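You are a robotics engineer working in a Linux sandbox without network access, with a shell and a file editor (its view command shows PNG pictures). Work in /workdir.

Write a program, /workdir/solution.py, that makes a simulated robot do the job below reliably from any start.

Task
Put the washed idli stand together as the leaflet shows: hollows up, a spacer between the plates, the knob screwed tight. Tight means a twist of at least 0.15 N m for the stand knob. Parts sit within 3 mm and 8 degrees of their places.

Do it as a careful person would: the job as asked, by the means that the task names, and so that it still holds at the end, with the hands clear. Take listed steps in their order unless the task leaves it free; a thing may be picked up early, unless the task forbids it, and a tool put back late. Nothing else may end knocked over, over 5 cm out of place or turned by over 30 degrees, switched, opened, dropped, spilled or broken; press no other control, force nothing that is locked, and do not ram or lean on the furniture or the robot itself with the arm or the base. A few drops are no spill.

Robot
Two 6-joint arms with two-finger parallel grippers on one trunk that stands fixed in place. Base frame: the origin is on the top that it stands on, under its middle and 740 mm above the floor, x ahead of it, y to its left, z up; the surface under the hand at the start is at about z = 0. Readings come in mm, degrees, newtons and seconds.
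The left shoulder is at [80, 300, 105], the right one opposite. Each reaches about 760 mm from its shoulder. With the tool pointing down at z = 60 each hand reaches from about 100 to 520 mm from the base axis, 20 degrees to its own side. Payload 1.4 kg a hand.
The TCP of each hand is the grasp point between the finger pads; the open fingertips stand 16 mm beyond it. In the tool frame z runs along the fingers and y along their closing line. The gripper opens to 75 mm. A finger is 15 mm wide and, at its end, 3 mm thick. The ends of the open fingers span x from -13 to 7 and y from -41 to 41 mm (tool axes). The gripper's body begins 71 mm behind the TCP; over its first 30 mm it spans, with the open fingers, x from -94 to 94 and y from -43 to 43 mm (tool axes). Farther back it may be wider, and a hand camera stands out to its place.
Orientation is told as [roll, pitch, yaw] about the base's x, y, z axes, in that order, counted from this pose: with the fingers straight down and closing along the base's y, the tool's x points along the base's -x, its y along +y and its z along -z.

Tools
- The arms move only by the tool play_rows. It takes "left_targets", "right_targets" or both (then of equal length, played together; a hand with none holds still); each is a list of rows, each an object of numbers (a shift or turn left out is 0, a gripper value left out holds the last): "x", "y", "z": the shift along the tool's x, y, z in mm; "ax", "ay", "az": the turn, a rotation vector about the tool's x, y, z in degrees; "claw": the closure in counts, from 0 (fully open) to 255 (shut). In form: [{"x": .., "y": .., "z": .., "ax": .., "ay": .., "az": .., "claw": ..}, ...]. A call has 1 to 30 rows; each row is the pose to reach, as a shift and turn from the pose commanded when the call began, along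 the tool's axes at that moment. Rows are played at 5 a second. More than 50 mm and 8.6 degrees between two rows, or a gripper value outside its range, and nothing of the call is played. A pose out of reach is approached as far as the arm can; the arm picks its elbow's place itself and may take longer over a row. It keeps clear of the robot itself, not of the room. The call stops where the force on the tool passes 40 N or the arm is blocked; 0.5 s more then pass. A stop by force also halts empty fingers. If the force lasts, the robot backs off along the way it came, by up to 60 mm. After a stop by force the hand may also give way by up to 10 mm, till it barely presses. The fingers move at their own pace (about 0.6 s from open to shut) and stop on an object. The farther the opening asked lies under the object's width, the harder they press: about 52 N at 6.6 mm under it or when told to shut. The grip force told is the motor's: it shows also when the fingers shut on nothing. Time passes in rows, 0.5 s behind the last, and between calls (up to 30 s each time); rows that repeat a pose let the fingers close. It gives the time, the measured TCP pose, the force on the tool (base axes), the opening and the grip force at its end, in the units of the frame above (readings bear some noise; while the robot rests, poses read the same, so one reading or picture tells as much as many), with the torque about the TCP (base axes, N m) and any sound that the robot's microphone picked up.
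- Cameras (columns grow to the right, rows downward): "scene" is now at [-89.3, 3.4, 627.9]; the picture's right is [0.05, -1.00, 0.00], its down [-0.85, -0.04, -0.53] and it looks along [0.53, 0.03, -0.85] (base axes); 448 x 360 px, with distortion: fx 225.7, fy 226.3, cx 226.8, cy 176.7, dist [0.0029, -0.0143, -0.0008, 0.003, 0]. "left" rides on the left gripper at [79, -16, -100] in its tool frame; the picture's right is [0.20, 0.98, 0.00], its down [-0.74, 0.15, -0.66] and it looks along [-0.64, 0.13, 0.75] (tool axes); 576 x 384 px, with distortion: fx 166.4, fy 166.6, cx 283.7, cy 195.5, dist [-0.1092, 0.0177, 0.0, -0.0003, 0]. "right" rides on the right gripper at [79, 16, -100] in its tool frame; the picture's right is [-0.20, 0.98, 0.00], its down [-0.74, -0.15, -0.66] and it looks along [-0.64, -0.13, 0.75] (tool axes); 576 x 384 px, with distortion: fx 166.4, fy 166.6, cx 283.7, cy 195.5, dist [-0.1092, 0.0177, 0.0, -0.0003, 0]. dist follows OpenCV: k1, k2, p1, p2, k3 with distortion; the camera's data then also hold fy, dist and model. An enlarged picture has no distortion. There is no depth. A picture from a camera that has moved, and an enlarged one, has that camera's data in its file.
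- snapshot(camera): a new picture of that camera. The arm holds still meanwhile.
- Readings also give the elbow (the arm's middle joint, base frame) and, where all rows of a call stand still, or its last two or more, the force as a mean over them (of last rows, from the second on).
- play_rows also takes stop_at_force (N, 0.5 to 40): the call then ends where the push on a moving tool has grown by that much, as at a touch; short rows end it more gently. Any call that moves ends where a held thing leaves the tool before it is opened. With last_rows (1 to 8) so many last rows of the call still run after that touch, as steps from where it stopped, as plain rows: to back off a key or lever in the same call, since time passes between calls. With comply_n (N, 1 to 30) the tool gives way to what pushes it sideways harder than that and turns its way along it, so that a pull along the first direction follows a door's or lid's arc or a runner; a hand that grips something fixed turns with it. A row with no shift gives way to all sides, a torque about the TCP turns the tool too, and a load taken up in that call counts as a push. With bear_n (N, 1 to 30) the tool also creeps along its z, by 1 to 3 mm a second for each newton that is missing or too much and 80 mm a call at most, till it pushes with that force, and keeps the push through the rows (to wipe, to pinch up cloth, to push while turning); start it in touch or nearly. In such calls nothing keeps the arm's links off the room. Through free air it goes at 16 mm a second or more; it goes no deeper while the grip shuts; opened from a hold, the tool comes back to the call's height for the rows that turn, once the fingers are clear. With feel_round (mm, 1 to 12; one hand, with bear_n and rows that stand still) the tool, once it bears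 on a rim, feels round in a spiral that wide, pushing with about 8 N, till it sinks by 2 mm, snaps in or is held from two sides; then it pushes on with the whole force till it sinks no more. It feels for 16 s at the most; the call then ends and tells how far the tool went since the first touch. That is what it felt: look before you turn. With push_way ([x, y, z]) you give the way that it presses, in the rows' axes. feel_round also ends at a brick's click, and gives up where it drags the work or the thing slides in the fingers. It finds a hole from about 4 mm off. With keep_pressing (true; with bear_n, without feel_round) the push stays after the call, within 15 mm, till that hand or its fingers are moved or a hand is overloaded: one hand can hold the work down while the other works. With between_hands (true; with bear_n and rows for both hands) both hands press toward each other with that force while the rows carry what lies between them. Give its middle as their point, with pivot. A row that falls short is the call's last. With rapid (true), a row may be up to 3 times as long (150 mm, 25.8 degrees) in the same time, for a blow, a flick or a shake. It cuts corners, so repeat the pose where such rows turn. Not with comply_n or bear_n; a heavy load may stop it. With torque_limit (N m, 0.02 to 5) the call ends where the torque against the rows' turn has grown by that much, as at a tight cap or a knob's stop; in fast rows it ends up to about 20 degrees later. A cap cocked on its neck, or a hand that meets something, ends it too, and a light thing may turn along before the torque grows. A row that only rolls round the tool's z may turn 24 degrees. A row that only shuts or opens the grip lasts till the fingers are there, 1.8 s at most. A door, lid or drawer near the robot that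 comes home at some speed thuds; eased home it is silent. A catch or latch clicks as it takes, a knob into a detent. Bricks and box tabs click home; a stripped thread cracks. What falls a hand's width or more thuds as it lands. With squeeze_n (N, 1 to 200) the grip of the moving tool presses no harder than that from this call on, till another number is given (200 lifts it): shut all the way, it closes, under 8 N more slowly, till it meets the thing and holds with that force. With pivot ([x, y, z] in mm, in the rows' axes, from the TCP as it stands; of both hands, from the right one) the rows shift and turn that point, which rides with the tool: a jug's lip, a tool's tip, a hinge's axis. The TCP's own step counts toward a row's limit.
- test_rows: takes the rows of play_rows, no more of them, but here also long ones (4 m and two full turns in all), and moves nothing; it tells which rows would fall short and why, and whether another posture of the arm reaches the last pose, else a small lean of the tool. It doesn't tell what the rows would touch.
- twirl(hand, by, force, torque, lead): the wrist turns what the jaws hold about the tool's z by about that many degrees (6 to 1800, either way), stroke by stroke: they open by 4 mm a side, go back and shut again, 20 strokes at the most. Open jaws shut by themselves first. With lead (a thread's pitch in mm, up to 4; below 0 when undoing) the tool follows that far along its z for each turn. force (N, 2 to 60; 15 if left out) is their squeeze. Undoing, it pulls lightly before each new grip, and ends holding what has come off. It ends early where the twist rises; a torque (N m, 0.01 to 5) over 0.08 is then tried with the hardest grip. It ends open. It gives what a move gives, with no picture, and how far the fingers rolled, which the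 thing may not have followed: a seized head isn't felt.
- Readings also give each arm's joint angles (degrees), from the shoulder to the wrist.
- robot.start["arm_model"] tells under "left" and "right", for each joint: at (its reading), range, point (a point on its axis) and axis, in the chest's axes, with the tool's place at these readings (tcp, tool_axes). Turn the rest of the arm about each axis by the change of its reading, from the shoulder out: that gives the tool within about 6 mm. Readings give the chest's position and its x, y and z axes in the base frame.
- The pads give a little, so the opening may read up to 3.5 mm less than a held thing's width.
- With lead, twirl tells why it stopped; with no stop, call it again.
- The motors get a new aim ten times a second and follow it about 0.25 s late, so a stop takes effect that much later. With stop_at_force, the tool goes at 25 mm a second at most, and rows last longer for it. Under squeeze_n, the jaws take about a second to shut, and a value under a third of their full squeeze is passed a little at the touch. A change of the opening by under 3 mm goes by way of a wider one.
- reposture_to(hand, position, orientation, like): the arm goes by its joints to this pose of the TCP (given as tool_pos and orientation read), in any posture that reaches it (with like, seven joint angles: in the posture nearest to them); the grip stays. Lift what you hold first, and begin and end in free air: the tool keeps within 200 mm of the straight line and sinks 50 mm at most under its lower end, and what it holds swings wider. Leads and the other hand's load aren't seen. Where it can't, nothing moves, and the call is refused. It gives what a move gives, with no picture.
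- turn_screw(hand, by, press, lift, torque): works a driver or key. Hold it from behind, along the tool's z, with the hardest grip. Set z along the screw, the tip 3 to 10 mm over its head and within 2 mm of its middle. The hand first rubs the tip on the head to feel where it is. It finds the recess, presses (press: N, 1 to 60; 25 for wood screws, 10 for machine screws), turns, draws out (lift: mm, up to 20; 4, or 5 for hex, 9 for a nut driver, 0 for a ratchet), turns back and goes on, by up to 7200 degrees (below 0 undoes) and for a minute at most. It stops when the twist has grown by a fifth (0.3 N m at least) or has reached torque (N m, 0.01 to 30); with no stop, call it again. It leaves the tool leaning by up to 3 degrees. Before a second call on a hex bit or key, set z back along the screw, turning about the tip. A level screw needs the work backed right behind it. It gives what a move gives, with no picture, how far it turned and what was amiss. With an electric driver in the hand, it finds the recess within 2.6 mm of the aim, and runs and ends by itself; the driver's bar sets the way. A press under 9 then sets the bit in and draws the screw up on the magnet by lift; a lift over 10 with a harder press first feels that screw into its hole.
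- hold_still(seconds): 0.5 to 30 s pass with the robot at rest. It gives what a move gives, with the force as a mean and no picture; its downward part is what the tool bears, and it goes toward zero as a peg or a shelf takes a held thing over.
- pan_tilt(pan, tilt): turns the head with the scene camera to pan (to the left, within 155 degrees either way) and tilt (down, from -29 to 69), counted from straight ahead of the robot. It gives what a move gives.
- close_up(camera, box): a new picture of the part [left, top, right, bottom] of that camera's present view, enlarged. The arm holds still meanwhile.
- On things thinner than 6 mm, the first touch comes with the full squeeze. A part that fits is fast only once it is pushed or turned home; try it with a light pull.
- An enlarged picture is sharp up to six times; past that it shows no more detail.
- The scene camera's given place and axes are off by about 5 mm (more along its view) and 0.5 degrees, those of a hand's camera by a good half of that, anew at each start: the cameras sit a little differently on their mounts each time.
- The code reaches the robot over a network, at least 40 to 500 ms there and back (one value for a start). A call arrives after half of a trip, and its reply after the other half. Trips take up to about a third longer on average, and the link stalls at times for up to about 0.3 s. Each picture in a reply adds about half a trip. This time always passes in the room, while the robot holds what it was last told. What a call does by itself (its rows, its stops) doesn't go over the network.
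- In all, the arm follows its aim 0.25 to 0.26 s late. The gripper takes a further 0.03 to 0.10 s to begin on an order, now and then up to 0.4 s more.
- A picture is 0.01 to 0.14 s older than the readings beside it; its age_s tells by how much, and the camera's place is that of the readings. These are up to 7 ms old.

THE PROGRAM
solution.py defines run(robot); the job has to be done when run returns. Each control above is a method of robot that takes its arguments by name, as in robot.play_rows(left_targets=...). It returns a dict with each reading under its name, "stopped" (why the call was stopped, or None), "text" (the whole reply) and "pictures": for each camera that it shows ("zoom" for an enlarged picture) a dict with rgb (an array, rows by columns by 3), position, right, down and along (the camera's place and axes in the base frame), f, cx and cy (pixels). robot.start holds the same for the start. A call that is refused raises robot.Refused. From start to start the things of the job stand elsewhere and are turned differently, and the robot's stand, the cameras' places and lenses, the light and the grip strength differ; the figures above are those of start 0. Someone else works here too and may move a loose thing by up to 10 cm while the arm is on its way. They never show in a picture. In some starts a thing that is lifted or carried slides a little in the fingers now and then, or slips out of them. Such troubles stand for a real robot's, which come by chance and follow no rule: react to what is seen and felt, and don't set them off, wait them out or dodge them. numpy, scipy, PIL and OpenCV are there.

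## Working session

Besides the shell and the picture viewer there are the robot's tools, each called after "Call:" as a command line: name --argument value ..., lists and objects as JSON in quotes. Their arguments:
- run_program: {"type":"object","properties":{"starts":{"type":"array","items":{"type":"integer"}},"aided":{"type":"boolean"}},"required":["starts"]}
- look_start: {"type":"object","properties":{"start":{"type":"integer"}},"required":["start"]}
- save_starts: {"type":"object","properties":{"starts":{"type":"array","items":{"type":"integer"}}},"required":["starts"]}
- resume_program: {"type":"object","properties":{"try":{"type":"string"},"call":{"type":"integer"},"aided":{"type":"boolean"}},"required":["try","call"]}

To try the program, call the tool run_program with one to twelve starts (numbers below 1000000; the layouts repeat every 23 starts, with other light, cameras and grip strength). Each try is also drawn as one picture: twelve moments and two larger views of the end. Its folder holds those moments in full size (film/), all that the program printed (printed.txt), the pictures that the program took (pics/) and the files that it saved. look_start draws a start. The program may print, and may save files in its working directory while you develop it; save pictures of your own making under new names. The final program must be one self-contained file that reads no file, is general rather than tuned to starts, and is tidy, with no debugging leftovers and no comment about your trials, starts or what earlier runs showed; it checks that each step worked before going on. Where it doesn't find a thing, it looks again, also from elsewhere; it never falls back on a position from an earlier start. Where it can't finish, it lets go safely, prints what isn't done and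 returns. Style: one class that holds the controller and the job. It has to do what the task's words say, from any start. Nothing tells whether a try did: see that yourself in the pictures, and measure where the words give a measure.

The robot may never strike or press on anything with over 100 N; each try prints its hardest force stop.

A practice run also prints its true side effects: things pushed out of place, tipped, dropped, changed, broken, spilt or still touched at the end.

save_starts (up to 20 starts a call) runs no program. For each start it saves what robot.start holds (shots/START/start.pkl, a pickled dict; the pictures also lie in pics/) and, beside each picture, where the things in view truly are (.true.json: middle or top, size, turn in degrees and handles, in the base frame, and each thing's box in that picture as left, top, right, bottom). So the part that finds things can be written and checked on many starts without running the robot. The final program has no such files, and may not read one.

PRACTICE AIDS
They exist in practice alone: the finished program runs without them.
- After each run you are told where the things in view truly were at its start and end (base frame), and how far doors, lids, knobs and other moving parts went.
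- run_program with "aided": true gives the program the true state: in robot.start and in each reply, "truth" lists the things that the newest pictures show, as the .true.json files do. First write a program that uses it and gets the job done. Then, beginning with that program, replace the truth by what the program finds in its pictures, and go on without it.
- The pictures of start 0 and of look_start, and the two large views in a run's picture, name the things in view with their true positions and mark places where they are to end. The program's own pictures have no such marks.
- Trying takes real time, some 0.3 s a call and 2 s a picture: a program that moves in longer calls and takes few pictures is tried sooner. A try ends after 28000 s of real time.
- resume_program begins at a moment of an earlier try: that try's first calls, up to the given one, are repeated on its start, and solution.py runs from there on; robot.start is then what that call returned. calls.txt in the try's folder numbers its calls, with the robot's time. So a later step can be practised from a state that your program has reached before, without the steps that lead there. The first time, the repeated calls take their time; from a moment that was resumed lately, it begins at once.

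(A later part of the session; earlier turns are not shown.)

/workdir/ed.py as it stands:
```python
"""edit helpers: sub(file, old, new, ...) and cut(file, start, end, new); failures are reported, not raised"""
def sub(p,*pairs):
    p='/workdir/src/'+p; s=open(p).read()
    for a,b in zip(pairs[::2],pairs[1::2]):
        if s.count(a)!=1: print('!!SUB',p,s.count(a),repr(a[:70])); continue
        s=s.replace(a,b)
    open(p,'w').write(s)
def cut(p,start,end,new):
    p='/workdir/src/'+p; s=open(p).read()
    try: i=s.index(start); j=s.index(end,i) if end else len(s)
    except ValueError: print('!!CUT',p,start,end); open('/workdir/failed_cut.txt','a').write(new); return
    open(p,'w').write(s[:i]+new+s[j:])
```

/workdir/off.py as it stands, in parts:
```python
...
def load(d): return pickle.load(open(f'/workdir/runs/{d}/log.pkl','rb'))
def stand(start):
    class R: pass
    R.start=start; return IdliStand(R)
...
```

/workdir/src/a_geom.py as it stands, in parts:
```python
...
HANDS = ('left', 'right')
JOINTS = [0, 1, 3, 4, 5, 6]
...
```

Call:
run_program --starts '[55,56,57,58,59,60,61,62,63,64,65,66]'

```text
start 55: the program ran to its end; ended at 589 s after 522 calls; force stops 0; side effects: none; picture: runs/020_start55/film.png
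truly, at the start (base frame, mm): idli stand foot middle [425.0, 83.0, 65.0], turned 148.0 degrees; idli plate middle [278.0, 455.0, 16.0], turned -88.0 degrees; spacer sleeve middle [471.0, 250.0, 12.0], turned 51.0 degrees; idli plate middle [241.0, -164.0, 16.0], turned -68.0 degrees; spacer sleeve middle [367.0, -90.0, 16.0], turned 6.0 degrees; idli plate middle [435.0, 570.0, 16.0], turned -48.0 degrees; spacer sleeve middle [184.0, 216.0, 12.0], turned -30.0 degrees; idli plate middle [405.0, -268.0, 16.0], turned -28.0 degrees; stand knob middle [424.0, -122.0, 24.0], turned -88.0 degrees; light green tray middle [323.0, -216.0, 6.0], turned -88.0 degrees; green tray middle [357.0, 513.0, 6.0], turned -88.0 degrees; leaflet middle [635.0, 76.0, 133.0], turned -87.0 degrees
truly, at the end (base frame, mm): idli stand foot middle [425.0, 83.0, 65.0], turned 148.0 degrees; idli plate middle [278.0, 455.0, 16.0], turned -88.0 degrees; spacer sleeve middle [471.0, 250.0, 12.0], turned 51.0 degrees; idli plate middle [241.0, -164.0, 16.0], turned -68.0 degrees; spacer sleeve middle [367.0, -90.0, 16.0], turned 6.0 degrees; idli plate middle [435.0, 570.0, 16.0], turned -48.0 degrees; spacer sleeve middle [184.0, 216.0, 12.0], turned -30.0 degrees; idli plate middle [405.0, -268.0, 16.0], turned -28.0 degrees; stand knob middle [424.0, -122.0, 24.0], turned -88.0 degrees
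Trying again: the right arm was stopped on its way: stopped in row 9 (right hand): the arm was blocked (forearm on something outside); the commanded pose is now the measured one.
Trying again: the right arm was stopped on its way: stopped in row 9 (right hand): the arm was blocked (forearm on something outside); the commanded pose is now the measured one.
Trying again: the right arm was stopped on its way: stopped in row 9 (right hand): the arm was blocked (forearm on something outside); the commanded pose is now the measured one.
Trying again: the right arm was stopped on its way: stopped in row 9 (right hand): the arm was blocked (forearm on something outside); the commanded pose is now the measured one.
Trying again: the right arm was stopped on its way: stopped in row 9 (right hand): the arm was blocked (forearm on something outside); the commanded pose is now the measured one.
Trying again: the right arm was stopped on its way: stopped in row 9 (right hand): the arm was blocked (forearm on something outside); the commanded pose is now the measured one.
Trying again: the right arm was stopped on its way: stopped in row 9 (right hand): the arm was blocked (forearm on something outside); the commanded pose is now the measured one.
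Not done: the right arm was stopped on its way: stopped in row 9 (right hand): the arm was blocked (forearm on something outside); the commanded pose is now the measured one. Still to go on the stand: plate, spacer, plate, spacer, plate, spacer, plate, knob. The knob is not known to be tight.

start 56: the program ran to its end; ended at 771 s after 617 calls; force stops 0; side effects: none; picture: runs/020_start56/film.png
truly, at the start (base frame, mm): idli stand foot middle [385.0, 74.0, 65.0], turned 160.0 degrees; idli plate middle [268.0, 315.0, 16.0], turned -93.0 degrees; spacer sleeve middle [293.0, 490.0, 16.0], turned -74.0 degrees; idli plate middle [238.0, -231.0, 16.0], turned -62.0 degrees; spacer sleeve middle [247.0, -414.0, 16.0], turned 27.0 degrees; idli plate middle [519.0, 420.0, 15.0], turned 42.0 degrees; spacer sleeve middle [516.0, 120.0, 12.0], turned -75.0 degrees; idli plate middle [413.0, -316.0, 16.0], turned -22.0 degrees; stand knob middle [415.0, -169.0, 24.0], turned -82.0 degrees; green tray middle [351.0, 365.0, 6.0], turned -93.0 degrees; light green tray middle [325.0, -273.0, 6.0], turned -82.0 degrees; leaflet middle [645.0, 50.0, 133.0], turned -90.0 degrees
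truly, at the end (base frame, mm): idli stand foot middle [387.0, 75.0, 65.0], turned 153.0 degrees; idli plate middle [388.0, 75.0, 31.0], turned -137.0 degrees; spacer sleeve middle [387.0, 75.0, 45.0], turned -149.0 degrees; idli plate middle [388.0, 75.0, 58.0], turned -2.0 degrees; idli plate middle [388.0, 75.0, 85.0], turned -47.0 degrees; spacer sleeve middle [387.0, 75.0, 99.0], turned -60.0 degrees; idli plate middle [388.0, 75.0, 112.0], turned -3.0 degrees; stand knob middle [387.0, 75.0, 133.0], turned -111.0 degrees
The idli stand is put together and its knob is tight.

start 57: the program ran to its end; ended at 255 s after 407 calls; force stops 0; side effects: none; picture: runs/020_start57/film.png
truly, at the start (base frame, mm): idli stand foot middle [260.0, -126.0, 65.0], turned -127.0 degrees; idli plate middle [283.0, 130.0, 16.0], turned -91.0 degrees; spacer sleeve middle [214.0, 255.0, 16.0], turned -167.0 degrees; idli plate middle [239.0, -353.0, 16.0], turned -74.0 degrees; spacer sleeve middle [284.0, -658.0, 12.0], turned 31.0 degrees; idli plate middle [446.0, 237.0, 16.0], turned -51.0 degrees; spacer sleeve middle [262.0, 237.0, 16.0], turned -38.0 degrees; idli plate middle [391.0, -474.0, 16.0], turned -34.0 degrees; stand knob middle [425.0, -331.0, 24.0], turned -94.0 degrees; green tray middle [365.0, 183.0, 6.0], turned -91.0 degrees; light green tray middle [315.0, -413.0, 6.0], turned -94.0 degrees; leaflet middle [635.0, -200.0, 133.0], turned -86.0 degrees
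truly, at the end (base frame, mm): idli stand foot middle [260.0, -126.0, 65.0], turned -127.0 degrees; idli plate middle [283.0, 130.0, 16.0], turned -91.0 degrees; idli plate middle [239.0, -353.0, 16.0], turned -74.0 degrees; spacer sleeve middle [284.0, -658.0, 12.0], turned 31.0 degrees; idli plate middle [446.0, 237.0, 16.0], turned -51.0 degrees; spacer sleeve middle [262.0, 237.0, 16.0], turned -38.0 degrees; idli plate middle [391.0, -474.0, 16.0], turned -34.0 degrees; light green tray middle [315.0, -413.0, 6.0], turned -94.0 degrees; leaflet middle [635.0, -200.0, 133.0], turned -86.0 degrees
Trying again: the left arm could not be calibrated.
Trying again: the left arm could not be calibrated.
Trying again: the left arm could not be calibrated.
Trying again: the left arm could not be calibrated.
Trying again: the left arm could not be calibrated.
Trying again: the left arm could not be calibrated.
Trying again: the left arm could not be calibrated.
Not done: the left arm could not be calibrated. Still to go on the stand: plate, spacer, plate, spacer, plate, spacer, plate, knob. The knob is not known to be tight.

start 58: the program ran to its end; ended at 1062 s after 757 calls; force stops 0; side effects: none; picture: runs/020_start58/film.png
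truly, at the start (base frame, mm): idli stand foot middle [185.0, -63.0, 65.0], turned -138.0 degrees; idli plate middle [271.0, 207.0, 16.0], turned -85.0 degrees; spacer sleeve middle [196.0, 341.0, 16.0], turned -131.0 degrees; idli plate middle [241.0, -313.0, 16.0], turned -57.0 degrees; spacer sleeve middle [225.0, -454.0, 16.0], turned 112.0 degrees; idli plate middle [420.0, 330.0, 16.0], turned -45.0 degrees; spacer sleeve middle [237.0, 359.0, 16.0], turned 86.0 degrees; idli plate middle [422.0, -384.0, 16.0], turned -17.0 degrees; stand knob middle [406.0, -230.0, 24.0], turned 69.0 degrees; green tray middle [345.0, 268.0, 6.0], turned -85.0 degrees; light green tray middle [332.0, -349.0, 6.0], turned -77.0 degrees; leaflet middle [645.0, -50.0, 133.0], turned -90.0 degrees
truly, at the end (base frame, mm): idli plate middle [186.0, -63.0, 58.0], turned -60.0 degrees; idli plate middle [186.0, -63.0, 31.0], turned -15.0 degrees; idli plate middle [185.0, -63.0, 112.0], turned -150.0 degrees; spacer sleeve middle [184.0, -63.0, 99.0], turned -34.0 degrees; idli plate middle [185.0, -64.0, 85.0], turned 75.0 degrees; stand knob middle [185.0, -63.0, 133.0], turned 20.0 degrees
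Trying again: the left arm was stopped on its way: stopped in row 9 (left hand): the held thing left the tool; the commanded pose is now the measured one.
Trying again: the knob is not between the fingers.
Trying again: the knob is no longer where it was.
Trying again: the knob is not between the fingers.
The idli stand is put together and its knob is tight.

start 59: the program ran to its end; ended at 983 s after 666 calls; force stops 0; side effects: none; picture: runs/020_start59/film.png
truly, at the start (base frame, mm): idli stand foot middle [273.0, -122.0, 65.0], turned 104.0 degrees; idli plate middle [266.0, 180.0, 16.0], turned -91.0 degrees; spacer sleeve middle [232.0, 47.0, 12.0], turned 2.0 degrees; idli plate middle [264.0, -398.0, 16.0], turned -64.0 degrees; spacer sleeve middle [205.0, -570.0, 16.0], turned 34.0 degrees; idli plate middle [428.0, 288.0, 16.0], turned -51.0 degrees; spacer sleeve middle [449.0, 16.0, 12.0], turned -98.0 degrees; idli plate middle [434.0, -492.0, 16.0], turned -24.0 degrees; stand knob middle [444.0, -345.0, 24.0], turned -84.0 degrees; green tray middle [347.0, 234.0, 6.0], turned -91.0 degrees; light green tray middle [349.0, -445.0, 6.0], turned -84.0 degrees; leaflet middle [650.0, -107.0, 133.0], turned -91.0 degrees
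truly, at the end (base frame, mm): idli plate middle [275.0, -122.0, 58.0], turned -85.0 degrees; idli plate middle [274.0, -122.0, 31.0], turned -39.0 degrees; idli plate middle [275.0, -122.0, 112.0], turned -85.0 degrees; spacer sleeve middle [275.0, -122.0, 99.0], turned -104.0 degrees; idli plate middle [275.0, -122.0, 85.0], turned 50.0 degrees; stand knob middle [274.0, -122.0, 133.0], turned -81.0 degrees
Trying again: the plate slipped out of the fingers.
Trying again: the spacer is no longer where it was.
The idli stand is put together and its knob is tight.

start 60: the program ran to its end; ended at 1018 s after 716 calls; force stops 0; side effects: none; picture: runs/020_start60/film.png
truly, at the start (base frame, mm): idli stand foot middle [225.0, 72.0, 65.0], turned -46.0 degrees; idli plate middle [240.0, 365.0, 16.0], turned -90.0 degrees; spacer sleeve middle [123.0, 504.0, 12.0], turned 37.0 degrees; idli plate middle [239.0, -171.0, 16.0], turned -70.0 degrees; spacer sleeve middle [187.0, -348.0, 16.0], turned -139.0 degrees; idli plate middle [400.0, 475.0, 16.0], turned -50.0 degrees; spacer sleeve middle [336.0, 214.0, 12.0], turned 30.0 degrees; idli plate middle [399.0, -281.0, 16.0], turned -30.0 degrees; stand knob middle [423.0, -136.0, 24.0], turned -90.0 degrees; light green tray middle [319.0, -226.0, 6.0], turned -90.0 degrees; green tray middle [320.0, 420.0, 6.0], turned -90.0 degrees; leaflet middle [595.0, 100.0, 133.0], turned -90.0 degrees
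truly, at the end (base frame, mm): idli plate middle [228.0, 71.0, 58.0], turned -103.0 degrees; idli plate middle [228.0, 71.0, 31.0], turned -57.0 degrees; idli plate middle [227.0, 71.0, 112.0], turned -103.0 degrees; spacer sleeve middle [227.0, 71.0, 72.0], turned -8.0 degrees; idli plate middle [227.0, 72.0, 85.0], turned 32.0 degrees; stand knob middle [227.0, 71.0, 133.0], turned -50.0 degrees
Trying again: the left arm was stopped on its way: stopped in row 1 (left hand): the held thing left the tool; the commanded pose is now the measured one.
Trying again: the knob is not between the fingers.
Trying again: the knob is not between the fingers.
The idli stand is put together and its knob is tight.

start 61: the program ran to its end; ended at 865 s after 649 calls; force stops 0; side effects: none; picture: runs/020_start61/film.png
truly, at the start (base frame, mm): idli stand foot middle [261.0, -92.0, 65.0], turned 38.0 degrees; idli plate middle [277.0, 174.0, 16.0], turned -87.0 degrees; spacer sleeve middle [210.0, 316.0, 16.0], turned -24.0 degrees; idli plate middle [272.0, -307.0, 16.0], turned -69.0 degrees; spacer sleeve middle [127.0, -450.0, 12.0], turned -121.0 degrees; idli plate middle [432.0, 291.0, 16.0], turned -47.0 degrees; spacer sleeve middle [433.0, 439.0, 12.0], turned 56.0 degrees; idli plate middle [433.0, -416.0, 16.0], turned -29.0 degrees; stand knob middle [474.0, -252.0, 24.0], turned 139.0 degrees; green tray middle [355.0, 232.0, 6.0], turned -87.0 degrees; light green tray middle [353.0, -362.0, 6.0], turned -89.0 degrees; leaflet middle [645.0, -50.0, 133.0], turned -90.0 degrees
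truly, at the end (base frame, mm): idli plate middle [263.0, -92.0, 58.0], turned -78.0 degrees; idli plate middle [263.0, -92.0, 31.0], turned -33.0 degrees; idli plate middle [264.0, -92.0, 112.0], turned -79.0 degrees; spacer sleeve middle [263.0, -92.0, 99.0], turned -34.0 degrees; idli plate middle [263.0, -92.0, 85.0], turned 56.0 degrees; stand knob middle [263.0, -91.0, 133.0], turned -179.0 degrees
Trying again: the spacer is no longer where it was.
Trying again: the knob is no longer where it was.
The idli stand is put together and its knob is tight.

start 62: the program ran to its end; ended at 893 s after 658 calls; force stops 0; side effects: none; picture: runs/020_start62/film.png
truly, at the start (base frame, mm): idli stand foot middle [169.0, 30.0, 65.0], turned -84.0 degrees; idli plate middle [230.0, 246.0, 16.0], turned -90.0 degrees; spacer sleeve middle [333.0, 546.0, 12.0], turned -148.0 degrees; idli plate middle [231.0, -256.0, 16.0], turned -76.0 degrees; spacer sleeve middle [257.0, -125.0, 12.0], turned 162.0 degrees; idli plate middle [390.0, 356.0, 16.0], turned -50.0 degrees; spacer sleeve middle [299.0, 114.0, 12.0], turned 140.0 degrees; idli plate middle [377.0, -383.0, 16.0], turned -36.0 degrees; stand knob middle [403.0, -222.0, 24.0], turned -108.0 degrees; green tray middle [310.0, 301.0, 6.0], turned -90.0 degrees; light green tray middle [304.0, -319.0, 6.0], turned -96.0 degrees; leaflet middle [596.0, -11.0, 133.0], turned -90.0 degrees
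truly, at the end (base frame, mm): idli plate middle [171.0, 31.0, 31.0], turned -124.0 degrees; spacer sleeve middle [171.0, 31.0, 99.0], turned 63.0 degrees; idli plate middle [170.0, 31.0, 58.0], turned -80.0 degrees; idli plate middle [171.0, 31.0, 85.0], turned -125.0 degrees; spacer sleeve middle [170.0, 31.0, 45.0], turned 111.0 degrees; idli plate middle [171.0, 31.0, 112.0], turned 10.0 degrees; stand knob middle [170.0, 31.0, 133.0], turned -109.0 degrees
Trying again: the spacer is no longer where it was.
Trying again: the knob is not between the fingers.
The idli stand is put together and its knob is tight.

start 63: the program ran to its end; ended at 1190 s after 955 calls; force stops 0; side effects: none; picture: runs/020_start63/film.png
truly, at the start (base frame, mm): idli stand foot middle [155.0, -50.0, 65.0], turned -146.0 degrees; idli plate middle [240.0, 215.0, 16.0], turned -90.0 degrees; spacer sleeve middle [372.0, 186.0, 16.0], turned 19.0 degrees; idli plate middle [240.0, -315.0, 16.0], turned -70.0 degrees; spacer sleeve middle [92.0, -501.0, 12.0], turned -44.0 degrees; idli plate middle [400.0, 325.0, 16.0], turned -50.0 degrees; spacer sleeve middle [249.0, 361.0, 16.0], turned -71.0 degrees; idli plate middle [400.0, -425.0, 16.0], turned -30.0 degrees; stand knob middle [424.0, -280.0, 24.0], turned -90.0 degrees; green tray middle [320.0, 270.0, 6.0], turned -90.0 degrees; light green tray middle [320.0, -370.0, 6.0], turned -90.0 degrees; leaflet middle [603.0, -68.0, 133.0], turned -90.0 degrees
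truly, at the end (base frame, mm): idli plate middle [157.0, -49.0, 31.0], turned -132.0 degrees; spacer sleeve middle [156.0, -48.0, 45.0], turned -39.0 degrees; idli plate middle [156.0, -49.0, 58.0], turned 2.0 degrees; idli plate middle [156.0, -49.0, 112.0], turned -88.0 degrees; spacer sleeve middle [156.0, -48.0, 72.0], turned -61.0 degrees; idli plate middle [156.0, -49.0, 85.0], turned 47.0 degrees; stand knob middle [156.0, -49.0, 133.0], turned -52.0 degrees
Trying again: the left arm was stopped on its way: stopped in row 13 (left hand): the held thing left the tool; the commanded pose is now the measured one.
Trying again: the fingers missed the spacer.
Trying again: the spacer is no longer where it was.
Trying again: the right arm was stopped on its way: stopped in row 9 (right hand): the held thing left the tool; the commanded pose is now the measured one.
The idli stand is put together and its knob is tight.

start 64: the program ran to its end; ended at 1607 s after 1083 calls; force stops 0; side effects: none; picture: runs/020_start64/film.png
truly, at the start (base frame, mm): idli stand foot middle [307.0, 131.0, 65.0], turned 88.0 degrees; idli plate middle [282.0, 321.0, 16.0], turned -92.0 degrees; spacer sleeve middle [383.0, 575.0, 12.0], turned -151.0 degrees; idli plate middle [243.0, -181.0, 16.0], turned -63.0 degrees; spacer sleeve middle [228.0, -488.0, 12.0], turned 3.0 degrees; idli plate middle [447.0, 424.0, 16.0], turned -52.0 degrees; spacer sleeve middle [459.0, 83.0, 12.0], turned -167.0 degrees; idli plate middle [415.0, -271.0, 16.0], turned -23.0 degrees; stand knob middle [421.0, -124.0, 24.0], turned -83.0 degrees; green tray middle [364.0, 372.0, 6.0], turned -92.0 degrees; light green tray middle [329.0, -226.0, 6.0],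 turned -83.0 degrees; leaflet middle [650.0, 39.0, 133.0], turned -90.0 degrees
truly, at the end (base frame, mm): idli stand foot middle [308.0, 132.0, 65.0], turned 88.0 degrees; idli plate middle [308.0, 131.0, 31.0], turned -140.0 degrees; spacer sleeve middle [307.0, 131.0, 45.0], turned 153.0 degrees; idli plate middle [308.0, 131.0, 58.0], turned -5.0 degrees; idli plate middle [307.0, 131.0, 85.0], turned -50.0 degrees; spacer sleeve middle [404.0, 118.0, 12.0], turned -169.0 degrees; idli plate middle [415.0, -271.0, 16.0], turned -23.0 degrees; stand knob middle [421.0, -124.0, 24.0], turned -83.0 degrees
Trying again: the spacer is no longer where it was.
Trying again: no spacer is found within reach.
Trying again: no spacer is found within reach.
Trying again: no spacer is found within reach.
Trying again: no spacer is found within reach.
Trying again: no spacer is found within reach.
Trying again: no spacer is found within reach.
Trying again: no spacer is found within reach.
Not done: no spacer is found within reach. Still to go on the stand: spacer, plate, knob. The knob is not known to be tight.

start 65: the program ran to its end; ended at 931 s after 702 calls; force stops 0; side effects: none; picture: runs/020_start65/film.png
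truly, at the start (base frame, mm): idli stand foot middle [403.0, -57.0, 65.0], turned -170.0 degrees; idli plate middle [290.0, 215.0, 16.0], turned -90.0 degrees; spacer sleeve middle [322.0, 484.0, 12.0], turned -107.0 degrees; idli plate middle [290.0, -315.0, 16.0], turned -70.0 degrees; spacer sleeve middle [133.0, -490.0, 12.0], turned 71.0 degrees; idli plate middle [472.0, 323.0, 17.0], turned -83.0 degrees; spacer sleeve middle [407.0, 72.0, 12.0], turned 114.0 degrees; idli plate middle [450.0, -425.0, 16.0], turned -30.0 degrees; stand knob middle [473.0, -261.0, 24.0], turned 125.0 degrees; green tray middle [370.0, 270.0, 6.0], turned -90.0 degrees; light green tray middle [370.0, -370.0, 6.0], turned -90.0 degrees; leaflet middle [645.0, -50.0, 133.0], turned -90.0 degrees
truly, at the end (base frame, mm): idli stand foot middle [404.0, -54.0, 65.0], turned -175.0 degrees; idli plate middle [404.0, -55.0, 58.0], turned -170.0 degrees; spacer sleeve middle [403.0, -54.0, 99.0], turned 151.0 degrees; idli plate middle [405.0, -54.0, 31.0], turned -35.0 degrees; idli plate middle [404.0, -54.0, 112.0], turned -170.0 degrees; spacer sleeve middle [404.0, -55.0, 45.0], turned 97.0 degrees; idli plate middle [404.0, -54.0, 85.0], turned 55.0 degrees; stand knob middle [404.0, -54.0, 133.0], turned 111.0 degrees
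Trying again: the plate is no longer where it was.
Trying again: the spacer cannot be made out in the fingers.
The idli stand is put together and its knob is tight.

start 66: the program ran to its end; ended at 1821 s after 1139 calls; force stops 0; side effects: none; picture: runs/020_start66/film.png
truly, at the start (base frame, mm): idli stand foot middle [276.0, 134.0, 65.0], turned 179.0 degrees; idli plate middle [290.0, 315.0, 16.0], turned -90.0 degrees; spacer sleeve middle [197.0, 551.0, 12.0], turned 106.0 degrees; idli plate middle [268.0, -216.0, 16.0], turned -74.0 degrees; idli plate middle [450.0, 425.0, 16.0], turned -50.0 degrees; spacer sleeve middle [377.0, 179.0, 12.0], turned -28.0 degrees; idli plate middle [420.0, -337.0, 16.0], turned -34.0 degrees; stand knob middle [454.0, -195.0, 24.0], turned -94.0 degrees; light green tray middle [344.0, -277.0, 6.0], turned -94.0 degrees; green tray middle [370.0, 370.0, 6.0], turned -90.0 degrees; leaflet middle [645.0, 50.0, 133.0], turned -90.0 degrees
truly, at the end (base frame, mm): idli stand foot middle [276.0, 133.0, 65.0], turned 179.0 degrees; idli plate middle [276.0, 133.0, 31.0], turned -130.0 degrees; idli plate middle [276.0, 132.0, 85.0], turned -40.0 degrees; idli plate middle [276.0, 133.0, 58.0], turned -85.0 degrees; spacer sleeve middle [377.0, 179.0, 12.0], turned -28.0 degrees; idli plate middle [420.0, -337.0, 16.0], turned -34.0 degrees; stand knob middle [454.0, -195.0, 24.0], turned -94.0 degrees
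Trying again: no spacer is found within reach.
Trying again: no spacer is found within reach.
Trying again: no spacer is found within reach.
Trying again: no spacer is found within reach.
Trying again: no spacer is found within reach.
Trying again: no spacer is found within reach.
Trying again: no spacer is found within reach.
Not done: no spacer is found within reach. Still to go on the stand: spacer, plate, knob. The knob is not known to be tight.
```

```bash
cd /workdir
head -12 runs/020_start55/notes.txt | cut -c1-420; grep -v "    see" runs/020_start55/notes.txt | sed -n 1,12p | cut -c1-100 >/dev/null; cat > t27.py <<'E'
from off import *
L=load(sys.argv[1]); h=sys.argv[2]; s=stand(L['start']); lo,hi=map(int,sys.argv[3:5])
for n,c,k,r in L['calls']:
    if lo<=n<=hi and c=='play_rows': print(n,r['time'],r[h+'_tool_pos'],r[h+'_orientation'],np.array(r[h+'_joint angles'])[JOINTS],'el',r[h+'_elbow'],'F',r[h+'_ft_force'],(r['stopped'] or '')[:60])
E
python3 t27.py 020_start55 right 60 90;  head -14 runs/020_start57/notes.txt | cut -c1-420
```

```text
1 0s survey
23 8s     see foot scene  [425.9  89.1   0. ] -> [-0.2 -1.   0.1  0.  -0.  -0. ] q0.83
24 8s     see knob scene  [ 424.3 -115.9   23.5] -> [-0.8 -1.  -0.1  0.  -0.   0. ] q0.79
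25 8s     see spacer scene  [184.5 221.7  12. ] -> [ 0.5  0.6  0.   0.   0.  -0. ] q0.95
26 8s     see spacer scene  [366.9 -84.4  16. ] -> [-0.2 -0.   0.   0.  -0.   0. ] q0.92
27 8s     see spacer scene  [470.  254.3  12. ] -> [1.1 0.2 0.  0.  0.  0. ] q0.92
27 8s   = [425.7  88.1   0.1] {'plate': '([280.1 461.1  17.8]/0 [ 240.6 -158.1   17.6]/0 [ 404.4 -262.3   17.9]/0 [437.3 576.   17.6]/0)', 'spacer': '([185.  222.3  12. ]/0 [366.8 -84.4  16. ]/0 [471.1 254.5  12. ]/0)', 'knob': '([ 423.5 -116.8   23.4]/0)'} ['[ 300.2 -438.6    0. ]/0', '[396.  751.5   0. ]/0', '[537.6  78.8   0. ]/35']
27 8s calibrate left
58 62s   = calibrate True
63 68s calibrate right
69 76s   STOP play_rows stopped in row 9 (right hand): the arm was blocked (forearm on something outside); the commanded pose is now the measured one
69 76s !! calibrate the right arm was stopped on its way: stopped in row 9 (right hand): the arm was blocked (forearm on something outside); the commanded pose is now the measured one
64 69.8 [320.3, -300.3, 484.6] [-178.1, -75.4, 178.1] [  0.  -44.7 104.8  15.3  89.9  -0.5] el [-106.0, -300.8, 291.6] F [-1.0, 0.3, -0.1] 
66 73.8 [239.6, -172.4, 118.8] [1.2, -11.8, -37.0] [ 32.9 -12.9 116.3  71.3 100.7  69.3] el [27.3, -322.2, 359.0] F [1.4, 2.0, 1.4] 
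69 76.3 [213.3, -179.4, 111.5] [0.8, -30.9, 1.4] [ 48.  -32.7 132.5  57.4 111.4  42. ] el [-24.4, -392.9, 326.9] F [0.0, -0.1, -0.2] stopped in row 9 (right hand): the arm was blocked (forearm 
70 77.5 [213.3, -179.4, 111.5] [0.8, -30.9, 1.3] [ 48.  -32.7 132.5  57.4 111.3  42. ] el [-24.4, -392.9, 326.9] F [-0.3, -0.6, 0.3] 
71 78.9 [213.6, -179.5, 148.7] [0.8, -30.9, 1.3] [ 47.9 -31.5 123.4  65.1 111.3  41.9] el [-17.8, -387.2, 327.4] F [-1.1, -0.8, -3.1] 
72 82.3 [322.7, -299.6, 482.3] [178.8, -75.9, -178.9] [  0.3 -44.4 104.9  15.5  90.4   0.2] el [-105.8, -301.5, 295.4] F [0.4, -0.1, -2.4] 
1 0s survey
28 8s     see foot scene  [ 254.3 -121.3    0. ] -> [ 1.2  0.2 -0.   0.  -0.   0. ] q0.95
29 8s     see knob scene  [ 421.5 -326.6   23.5] -> [-1.   0.5 -0.1  0.   0.   0. ] q0.87
30 8s     see spacer scene  [257.5 240.9  16. ] -> [-0.8  0.4  0.   0.   0.  -0. ] q0.97
31 8s     see spacer scene  [208.8 259.6  16. ] -> [ 0.5 -0.1  0.   0.  -0.   0. ] q0.91
32 8s     see spacer scene  [ 277.7 -652.3   12. ] -> [ 0.2 -0.3  0.  -0.  -0.  -0. ] q0.75
32 8s   = [ 255.5 -121.1   -0. ] {'plate': '([ 234.  -348.1   17.6]/0 [279.  135.2  17.2]/0 [441.2 241.4  17.8]/0 [ 385.7 -468.8   17.9]/0)', 'spacer': '([256.7 241.3  16. ]/0 [209.3 259.5  16. ]/0 [ 277.9 -652.6   12. ]/0)', 'knob': '([ 420.6 -326.1   23.4]/0)'} ['[ 396.  -740.3    0. ]/0', '[344.  449.5   0. ]/0', '[ 531.5 -203.4    0. ]/35']
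32 8s calibrate left
62 56s   FAR play_rows
63 56s   = calibrate True
64 58s   FAR play_rows
68 58s let_go
70 61s   FAR play_rows
70 61s survey
```

```bash
cd /workdir && python3 t27.py 020_start57 left 33 72; sed -n 14,40p runs/020_start57/notes.txt | grep -v "   see" | cut -c1-120
```

```text
33 25.3 [319.6, 299.4, 483.5] [179.7, -75.2, -179.7] [  0.5 -45.1 105.5  14.9  90.5  -0.2] el [-106.5, 300.5, 291.6] F [-0.5, -0.1, 0.1] 
35 30.2 [292.9, 121.9, 117.4] [0.6, -12.0, -111.6] [ 39.1   3.5 101.5  70.7  78.8 -72. ] el [87.5, 276.7, 369.0] F [-0.4, 0.2, 0.2] 
38 32.8 [280.5, 169.7, 107.8] [-0.3, -34.2, -67.6] [ 21.2 -19.6 127.2  47.6  65.7 -41.1] el [-4.5, 321.0, 355.6] F [1.4, -0.5, -0.1] 
41 35.2 [308.0, 133.9, 113.9] [-0.4, -3.8, -36.9] [33.9 11.9 93.4 70.9 89.4 -2.9] el [120.4, 257.8, 362.3] F [-1.3, 1.5, -2.1] 
44 38.6 [275.0, 151.1, 112.0] [0.8, -11.6, 37.4] [ 32.9  -2.  108.2  70.6 101.2  70. ] el [71.2, 291.3, 372.1] F [-0.3, 1.5, -1.4] 
47 40.8 [409.1, 269.0, 112.1] [-15.6, -20.7, 52.2] [  3.    0.5 108.8  45.9  97.3  50.8] el [78.4, 297.9, 371.2] F [-0.8, -0.4, 0.0] 
50 43.7 [413.7, 261.3, 108.6] [-0.5, -34.5, -8.0] [  5.6  -2.9 115.2  33.3  88.2  -2. ] el [67.8, 299.0, 369.1] F [2.8, 0.2, 0.8] 
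53 45.9 [457.7, 231.9, 115.1] [12.2, -5.8, -18.9] [ 15.   34.   62.6  76.7 101.7  -4. ] el [221.1, 257.3, 326.5] F [-2.8, 0.6, -0.7] 
56 49.0 [439.1, 245.3, 114.7] [8.9, -19.4, -78.7] [  7.6  13.8  91.2  59.8  74.9 -67.6] el [142.2, 286.0, 360.4] F [4.1, -2.4, 0.7] 
59 54.5 [236.2, -285.6, 124.0] [0.6, -44.1, -75.3] [73.1 53.4 35.4 47.1 89.1 -1.6] el [126.5, 79.3, 259.9] F [-2.2, 6.7, -2.4] 
62 55.9 [236.4, -287.0, 147.1] [0.9, -46.1, -75.4] [73.2 53.4 31.2 49.3 89.2 -1.6] el [126.5, 79.3, 259.9] F [-1.2, 2.6, -1.5] 
64 58.2 [236.9, -287.8, 152.5] [1.0, -46.8, -75.5] [73.2 53.3 30.5 49.4 89.3 -1.6] el [126.1, 78.6, 264.0] F [0.3, -2.3, 0.1] 
69 60.2 [237.1, -287.4, 152.3] [1.0, -46.7, -75.5] [73.1 53.2 30.6 49.4 89.3 -1.6] el [126.1, 78.6, 264.0] F [0.3, -1.0, 0.7] 
70 61.0 [237.1, -287.4, 152.3] [1.0, -46.7, -75.5] [73.1 53.2 30.6 49.4 89.3 -1.6] el [126.1, 78.6, 264.0] F [-0.8, -1.2, 0.4] 
71 61.8 [237.1, -287.4, 152.3] [1.0, -46.7, -75.5] [73.1 53.2 30.6 49.4 89.3 -1.6] el [126.1, 78.6, 264.0] F [0.5, 0.0, 0.5] 
70 61s survey
71 62s   FAR play_rows
96 62s   = [ 255.4 -121.     0. ] {'plate': '([ 234.  -348.1   17.6]/0 [441.3 241.5  17.6]/0)', 'spacer': '([ 277.9 -652
96 62s calibrate left
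99 79s   FAR play_rows
102 80s   FAR play_rows
105 81s   FAR play_rows
108 82s   FAR play_rows
113 85s   FAR play_rows
116 86s   FAR play_rows
117 86s   = calibrate False
118 88s   FAR play_rows
120 88s let_go
122 90s   FAR play_rows
122 90s survey
123 91s   FAR play_rows
147 91s   = [ 255.4 -121.     0. ] {'plate': '([ 234.  -348.1   17.6]/0 [441.3 241.5  17.6]/0)', 'spacer': '([ 277.9 -65
147 91s calibrate left
149 107s   FAR play_rows
152 108s   FAR play_rows
154 110s   FAR play_rows
156 111s   FAR play_rows
```

View /workdir/runs/020_start57/film.png

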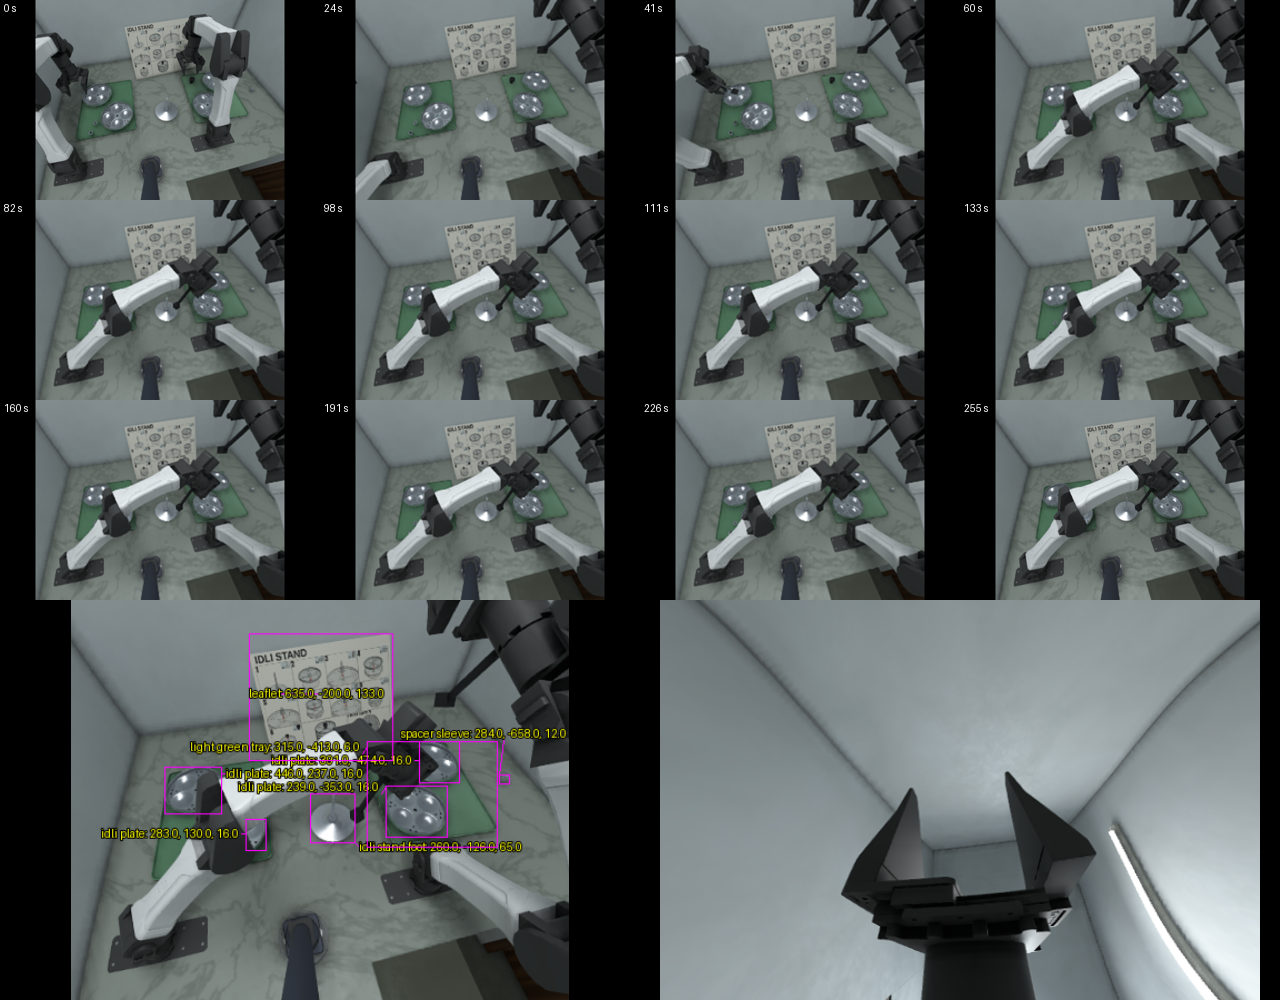

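```bash
cd /workdir && cat > t28.py <<'E'
from off import *
for d in sorted(glob.glob('runs/02*_start*/log.pkl'))+sorted(glob.glob('runs/018_start*/log.pkl')):
    L=load(d.split('/')[1]); J=[];F=[]
    for n,c,k,r in L['calls']:
        if c=='play_rows':
            for h in HANDS:
                j=np.array(r[h+'_joint angles'])[JOINTS]; J.append(j)
                if any('out of reach' in k and h in k for k in r): F.append((n,h[0],j))
    J=np.array(J); print(d[5:16],J.min(0),J.max(0),len(F),F[:1])
E
python3 t28.py; for s in 64 66; do grep -v "   see\|peer\|inspect spacer" runs/020_start$s/notes.txt | grep -n "" | awk -F: '{print}' | grep -i "  = \[\|pick\|!!\|= inspect\|seated" | head -14 | cut -c1-330 | sed -e "s/{'plate': '[^']*', //"; done
```

```text
020_start55 [-52.3 -45.2  40.   14.9  65.7 -72.9] [ 67.5  46.7 133.3  81.7 118.5  70. ] 0 []
020_start56 [-37.9 -45.4  29.8  14.5  61.3 -71.7] [ 69.9  56.2 149.5  82.  119.   68.9] 1 [(84, 'r', array([69.9, 52. , 29.8, 49.9, 89.6, -1.4]))]
020_start57 [  0.4 -45.4  27.4  14.9  65.7 -72. ] [ 73.6  55.9 127.2  82.1 101.7  70. ] 68 [(62, 'l', array([73.2, 53.4, 31.2, 49.3, 89.2, -1.6]))]
020_start58 [-40.9 -45.3  48.7  14.7  61.3 -71.6] [ 71.9  47.8 151.4  83.5 118.7  69.2] 0 []
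020_start59 [-60.5 -45.5  38.4  14.8  60.6 -72.1] [ 72.5  46.9 134.9  82.4 119.3  68.9] 1 [(59, 'l', array([72.5, 46.9, 38.4, 40.6, 88.7, -1.9]))]
020_start60 [-73.1 -45.6  44.5  15.1  62.1 -72. ] [ 73.4  48.8 151.   81.8 118.4  68.7] 0 []
020_start61 [-89.7 -45.4  36.6  14.6  61.1 -71.9] [ 68.9  52.4 149.1  81.6 118.7  69.8] 0 []
020_start62 [-34.2 -45.3  53.9  14.9  61.8 -71.7] [ 75.9  42.4 137.8  80.8 118.8  67.8] 0 []
020_start63 [-110.6  -46.5   26.4    2.5   61.4  -71.8] [ 76.3  56.6 147.1  82.1 127.6  68.7] 0 []
020_start64 [-100.6  -45.9   30.3   14.7   61.   -71.7] [ 74.4  57.8 139.1  83.5 119.1  69.6] 0 []
020_start65 [-66.3 -45.3  39.4   9.5  61.4 -72.5] [ 68.9  53.1 150.8  82.4 118.8  69.3] 0 []
020_start66 [-131.1  -45.7   33.4   14.3   61.   -72.1] [ 76.7  45.  153.9  81.7 118.8  68.8] 0 []
018_start46 [-53.8 -45.7  27.1  10.5  60.5 -72. ] [ 70.1  54.3 142.   85.1 118.2  68.9] 0 []
018_start47 [-117.8  -45.3   48.9   14.6   61.8  -72. ] [ 75.5  45.1 147.2  81.5 119.2  69.5] 0 []
018_start48 [-93.1 -47.1  48.1   0.1  61.5 -71.9] [ 72.5  45.3 137.7  83.8 118.8  67.5] 0 []
018_start54 [-118.6  -45.6   40.9   14.7   43.1  -82.3] [ 91.3  51.3 153.2  87.7 119.   69.2] 43 [(547, 'l', array([ 85.8, -31.8, 142.1,  40.8,  82.7,  -9.9]))]
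2:27 8s   = [312.7 131.4   0.1] 'spacer': '([464.2  83.1  12. ]/0 [ 232.5 -487.8   12. ]/0 [387.7 574.6  12. ]/0)', 'knob': '([ 426.3 -123.6   23.4]/0)'} ['[ 196. -544.    0.]/0', '[204.  646.6   0. ]/0', '[556.9  39.1   
8:96 113s   = [312.7 131.4   0.1] 'spacer': '([464.2  83.1  12. ]/0 [ 232.5 -487.8   12. ]/0 [387.7 574.6  12. ]/0)', 'knob': '([ 426.3 -123.6   23.4]/0)'} ['[ 196. -544.    0.]/0', '[204.  646.6   0. ]/0', '[556.9  39.1 
10:99 113s pick left plate [287.3 320.9  17.8]/0 [-39.2  67.4  18.8]/166
15:139 158s plate_seated
16:140 158s   = plate_seated True
18:145 158s pick left spacer [464.2  83.1  12. ]/0 [-1.7  1.  16.9]/158
19:148 166s !! pick the spacer is no longer where it was
22:173 173s   = [312.8 131.4   0.4] 'spacer': '([ 232.5 -487.7   12. ]/0 [387.7 574.6  12. ]/0)', 'knob': '([ 426.3 -123.6   23.4]/0)'} ['[ 204. -544.    0.]/0', '[204.  646.5   0. ]/0', '[556.9  39.1   0. ]/35']
23:173 173s spacer_seated
24:182 205s   = spacer_seated False
26:299 374s   = [312.8 131.4   0.4] 'spacer': '([ 232.5 -487.7   12. ]/0 [387.7 574.6  12. ]/0)', 'knob': '([ 426.3 -123.6   23.4]/0)'} ['[ 204. -544.    0.]/0', '[204.  646.5   0. ]/0', '[556.9  39.1   0. ]/35']
28:303 380s pick left spacer [387.7 574.6  12. ]/0 [-2.8 -1.6 16.5]/150
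34:346 424s pick left plate [ 247.6 -181.1   17.6]/0 [78.   1.8 18.6]/158
39:386 473s plate_seated
2:32 8s   = [272.9 133.3  -0. ] 'spacer': '([ 203.7 -377.9   16. ]/0 [372.9 178.1  12. ]/0 [192.9 549.5  12. ]/0)', 'knob': '([ 450.5 -195.9   23.4]/0)'} ['[ 312.  -545.5    0. ]/0', '[264.  644.3   0. ]/0', '[543.  48.  
8:101 120s   = [272.9 133.3  -0. ] 'spacer': '([ 203.7 -377.9   16. ]/0 [372.9 178.1  12. ]/0 [192.9 549.5  12. ]/0)', 'knob': '([ 450.5 -195.9   23.4]/0)'} ['[ 312.  -545.5    0. ]/0', '[264.  644.3   0. ]/0', '[543.  48
10:104 120s pick left plate [286.9 314.7  17.1]/0 [-26.9  73.2  18.8]/166
15:141 168s plate_seated
16:142 168s   = plate_seated True
18:145 168s pick right spacer [ 203.7 -377.9   16. ]/0 [-1.6  2.8 16.5]/150
24:184 216s pick left plate [446.5 423.8  17.8]/0 [26.5 73.4 18.8]/166
29:219 259s plate_seated
30:220 259s   = plate_seated True
32:242 259s pick left spacer [192.9 549.5  12. ]/0 [-1.  -1.7 16.9]/158
38:284 347s pick right plate [ 263.8 -217.1   17.6]/0 [ -1.8 -78.   18.6]/158
43:325 402s plate_seated
44:326 402s   = plate_seated True
46:334 402s !! add no spacer is found within reach
```

```bash
cd /workdir && for s in 58 59 60 61 62 63 65; do echo == $s; grep -B3 "!! " runs/020_start$s/notes.txt | grep -v "^--\|STOP" | cut -c1-135; done
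```

```text
== 58
198 269s     see plate scene held [266.5 203.7  47.2] -> [-1.3  1.4 -1.4  0.5  0.2 -1.1] 
198 269s approach left plate
200 273s !! approach the left arm was stopped on its way: stopped in row 9 (left hand): the held thing left the tool; the commanded pos
444 579s pick right knob [ 407.5 -232.    23.4]/0 [-2.  -0.3 17.9]/158
447 588s     see knob right  [ 407.5 -232.    23.4] -> [ 0.2  1.  -0.  -0.   0.  -0. ] q0.48
452 593s     see knob right  [ 407.7 -231.    23.4] -> None q0.37
452 593s !! pick the knob is not between the fingers
475 601s     see plate scene  [185.7 -66.9 114.1] -> [-0.  0.  0. -0.  0. -0.] 
476 601s pick right knob [ 407.4 -232.    23.4]/0 [-1.5 -1.3 17.9]/158
479 623s     see knob right  [ 407.4 -232.    23.4] -> None q0.38
479 623s !! pick the knob is no longer where it was
503 631s pick right knob [ 407.4 -232.    23.4]/0 [-1.9  0.7 17.9]/158
506 652s     see knob right  [ 407.4 -232.    23.4] -> [ 0.7  0.4 -0.  -0.   0.  -0. ] q0.56
511 657s     see knob right  [ 408.1 -231.6   23.4] -> None q0.24
511 657s !! pick the knob is not between the fingers
== 59
104 141s pick right plate [ 256.6 -395.6   18. ]/0 [-73.4 -26.5  18.8]/166
107 153s     see plate right  [ 256.6 -395.6   18. ] -> [-0.1 -0.3  0.2  0.  -0.  -0.1] 
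113 160s     see plate right  [ 256.5 -395.9   18.1] -> [ 0.3 -0.2 -0.2 -0.1 -0.   0.1] 
115 164s !! pick the plate slipped out of the fingers
279 373s     see plate scene  [ 268.2 -120.3   59.9] -> [ 0.1 -0.  -0.1 -0.  -0.   0. ] 
283 373s pick right spacer [227.3  49.2  12. ]/0 [-1.  -1.7 16.9]/158
286 384s     see spacer right  [227.3  49.2  12. ] -> None q0.10
286 384s !! pick the spacer is no longer where it was
== 60
364 490s     see plate scene held [399.7 479.9  43.8] -> [  2.6   4.8 -25.5  -0.   -0.4   3.8] 
364 490s approach left plate
366 493s !! approach the left arm was stopped on its way: stopped in row 1 (left hand): the held thing left the tool; the commanded pos
442 572s pick right knob [ 422.9 -132.5   23.4]/0 [-1.9 -0.7 17.9]/158
445 582s     see knob right  [ 422.9 -132.5   23.4] -> [ 0.1 -0.2  0.  -0.   0.  -0. ] q0.51
450 588s     see knob right  [ 423.  -132.7   23.4] -> None q0.34
450 588s !! pick the knob is not between the fingers
479 596s pick right knob [ 422.9 -132.5   23.4]/0 [-1.3 -1.5 17.9]/158
482 620s     see knob right  [ 422.9 -132.5   23.4] -> [-0.4  1.1  0.  -0.   0.  -0. ] q0.64
487 626s     see knob right  [ 422.6 -131.4   23.5] -> None q0.39
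487 626s !! pick the knob is not between the fingers
== 61
233 283s     see plate scene  [261.5 -94.3  60.3] -> [-0. -0.  0.  0.  0.  0.] 
235 283s pick right spacer [ 127.  -452.1   12. ]/0 [ 0.   2.  16.9]/158
238 291s     see spacer right  [ 127.  -452.1   12. ] -> None q0.09
238 291s !! pick the spacer is no longer where it was
423 502s     see plate scene  [261.9 -94.3 114.2] -> [ 0. -0.  0.  0. -0. -0.] 
425 502s pick right knob [ 474.4 -253.7   23.4]/0 [-2.  -0.3 17.9]/158
428 510s     see knob right  [ 474.4 -253.7   23.4] -> None q0.40
428 510s !! pick the knob is no longer where it was
== 62
144 182s     see plate scene  [175.1  38.1  32.1] -> [-0.4 -0.2  0.7 -0.   0.1 -0. ] 
148 182s pick right spacer [304.2 122.6  12. ]/0 [-1.  -1.7 16.9]/158
151 191s     see spacer right  [304.2 122.6  12. ] -> None q0.55
151 191s !! pick the spacer is no longer where it was
424 510s pick right knob [ 410.8 -212.8   23.4]/0 [-2.  -0.3 17.9]/158
427 518s     see knob right  [ 410.8 -212.8   23.4] -> [ 0.9  1.3 -0.1  0.   0.  -0. ] q0.44
431 522s     see knob right  [ 411.7 -211.5   23.4] -> None q0.39
431 522s !! pick the knob is not between the fingers
== 63
250 264s approach left spacer
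252 268s   SND ['heard: thud']
252 268s !! approach the left arm was stopped on its way: stopped in row 13 (left hand): the held thing left the tool; the commanded po
305 344s pick left spacer [340.4 165.   12.9]/90 [-9.7 -0.   4.9]/132
308 352s     see spacer left  [340.4 165.   12.9] -> [-1.3 -0.  -0.3  0.5  1.3  1.3] q0.68
313 357s     see spacer left  [339.1 165.   12.6] -> [ 1.7  1.  -0.5 -0.1 -1.1  0.3] q0.74
314 358s !! pick the fingers missed the spacer
366 437s shift spacer [340.8 165.4  12.9]/88 right [-9.9 -0.  -4.6]/50 ([330.   0.   0.] [ 90. 100.   0.] [310.  60.   0.] [390.   0.  
366 437s pick right spacer [340.8 165.4  12.9]/88 [-9.9 -0.  -4.6]/50
369 446s     see spacer right  [340.8 165.4  12.9] -> None q0.14
369 446s !! pick the spacer is no longer where it was
596 732s     see plate scene held [ 405.2 -419.4   49.8] -> [ 3.6 -4.   0.6  0.9 -0.3 -4.7] 
596 732s approach right plate
598 735s !! approach the right arm was stopped on its way: stopped in row 9 (right hand): the held thing left the tool; the commanded p
== 65
201 243s     see plate scene  [396.7 -59.1  32.7] -> [ 0.8  0.2 -0.2  0.  -0.1  0.1] 
205 243s pick right plate [283.8 213.1  17.5]/0 [ 25.  -73.9  18.6]/158
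208 258s     see plate right  [283.8 213.1  17.5] -> None 
208 258s !! pick the plate is no longer where it was
376 453s   = approach [397.5 -59.1  98.4]/0
376 453s thread left spacer [397.5 -59.1  98.4]/0
377 453s     see spacer left held [400.2 -56.9 160. ] -> None q0.58
377 453s !! thread the spacer cannot be made out in the fingers
```

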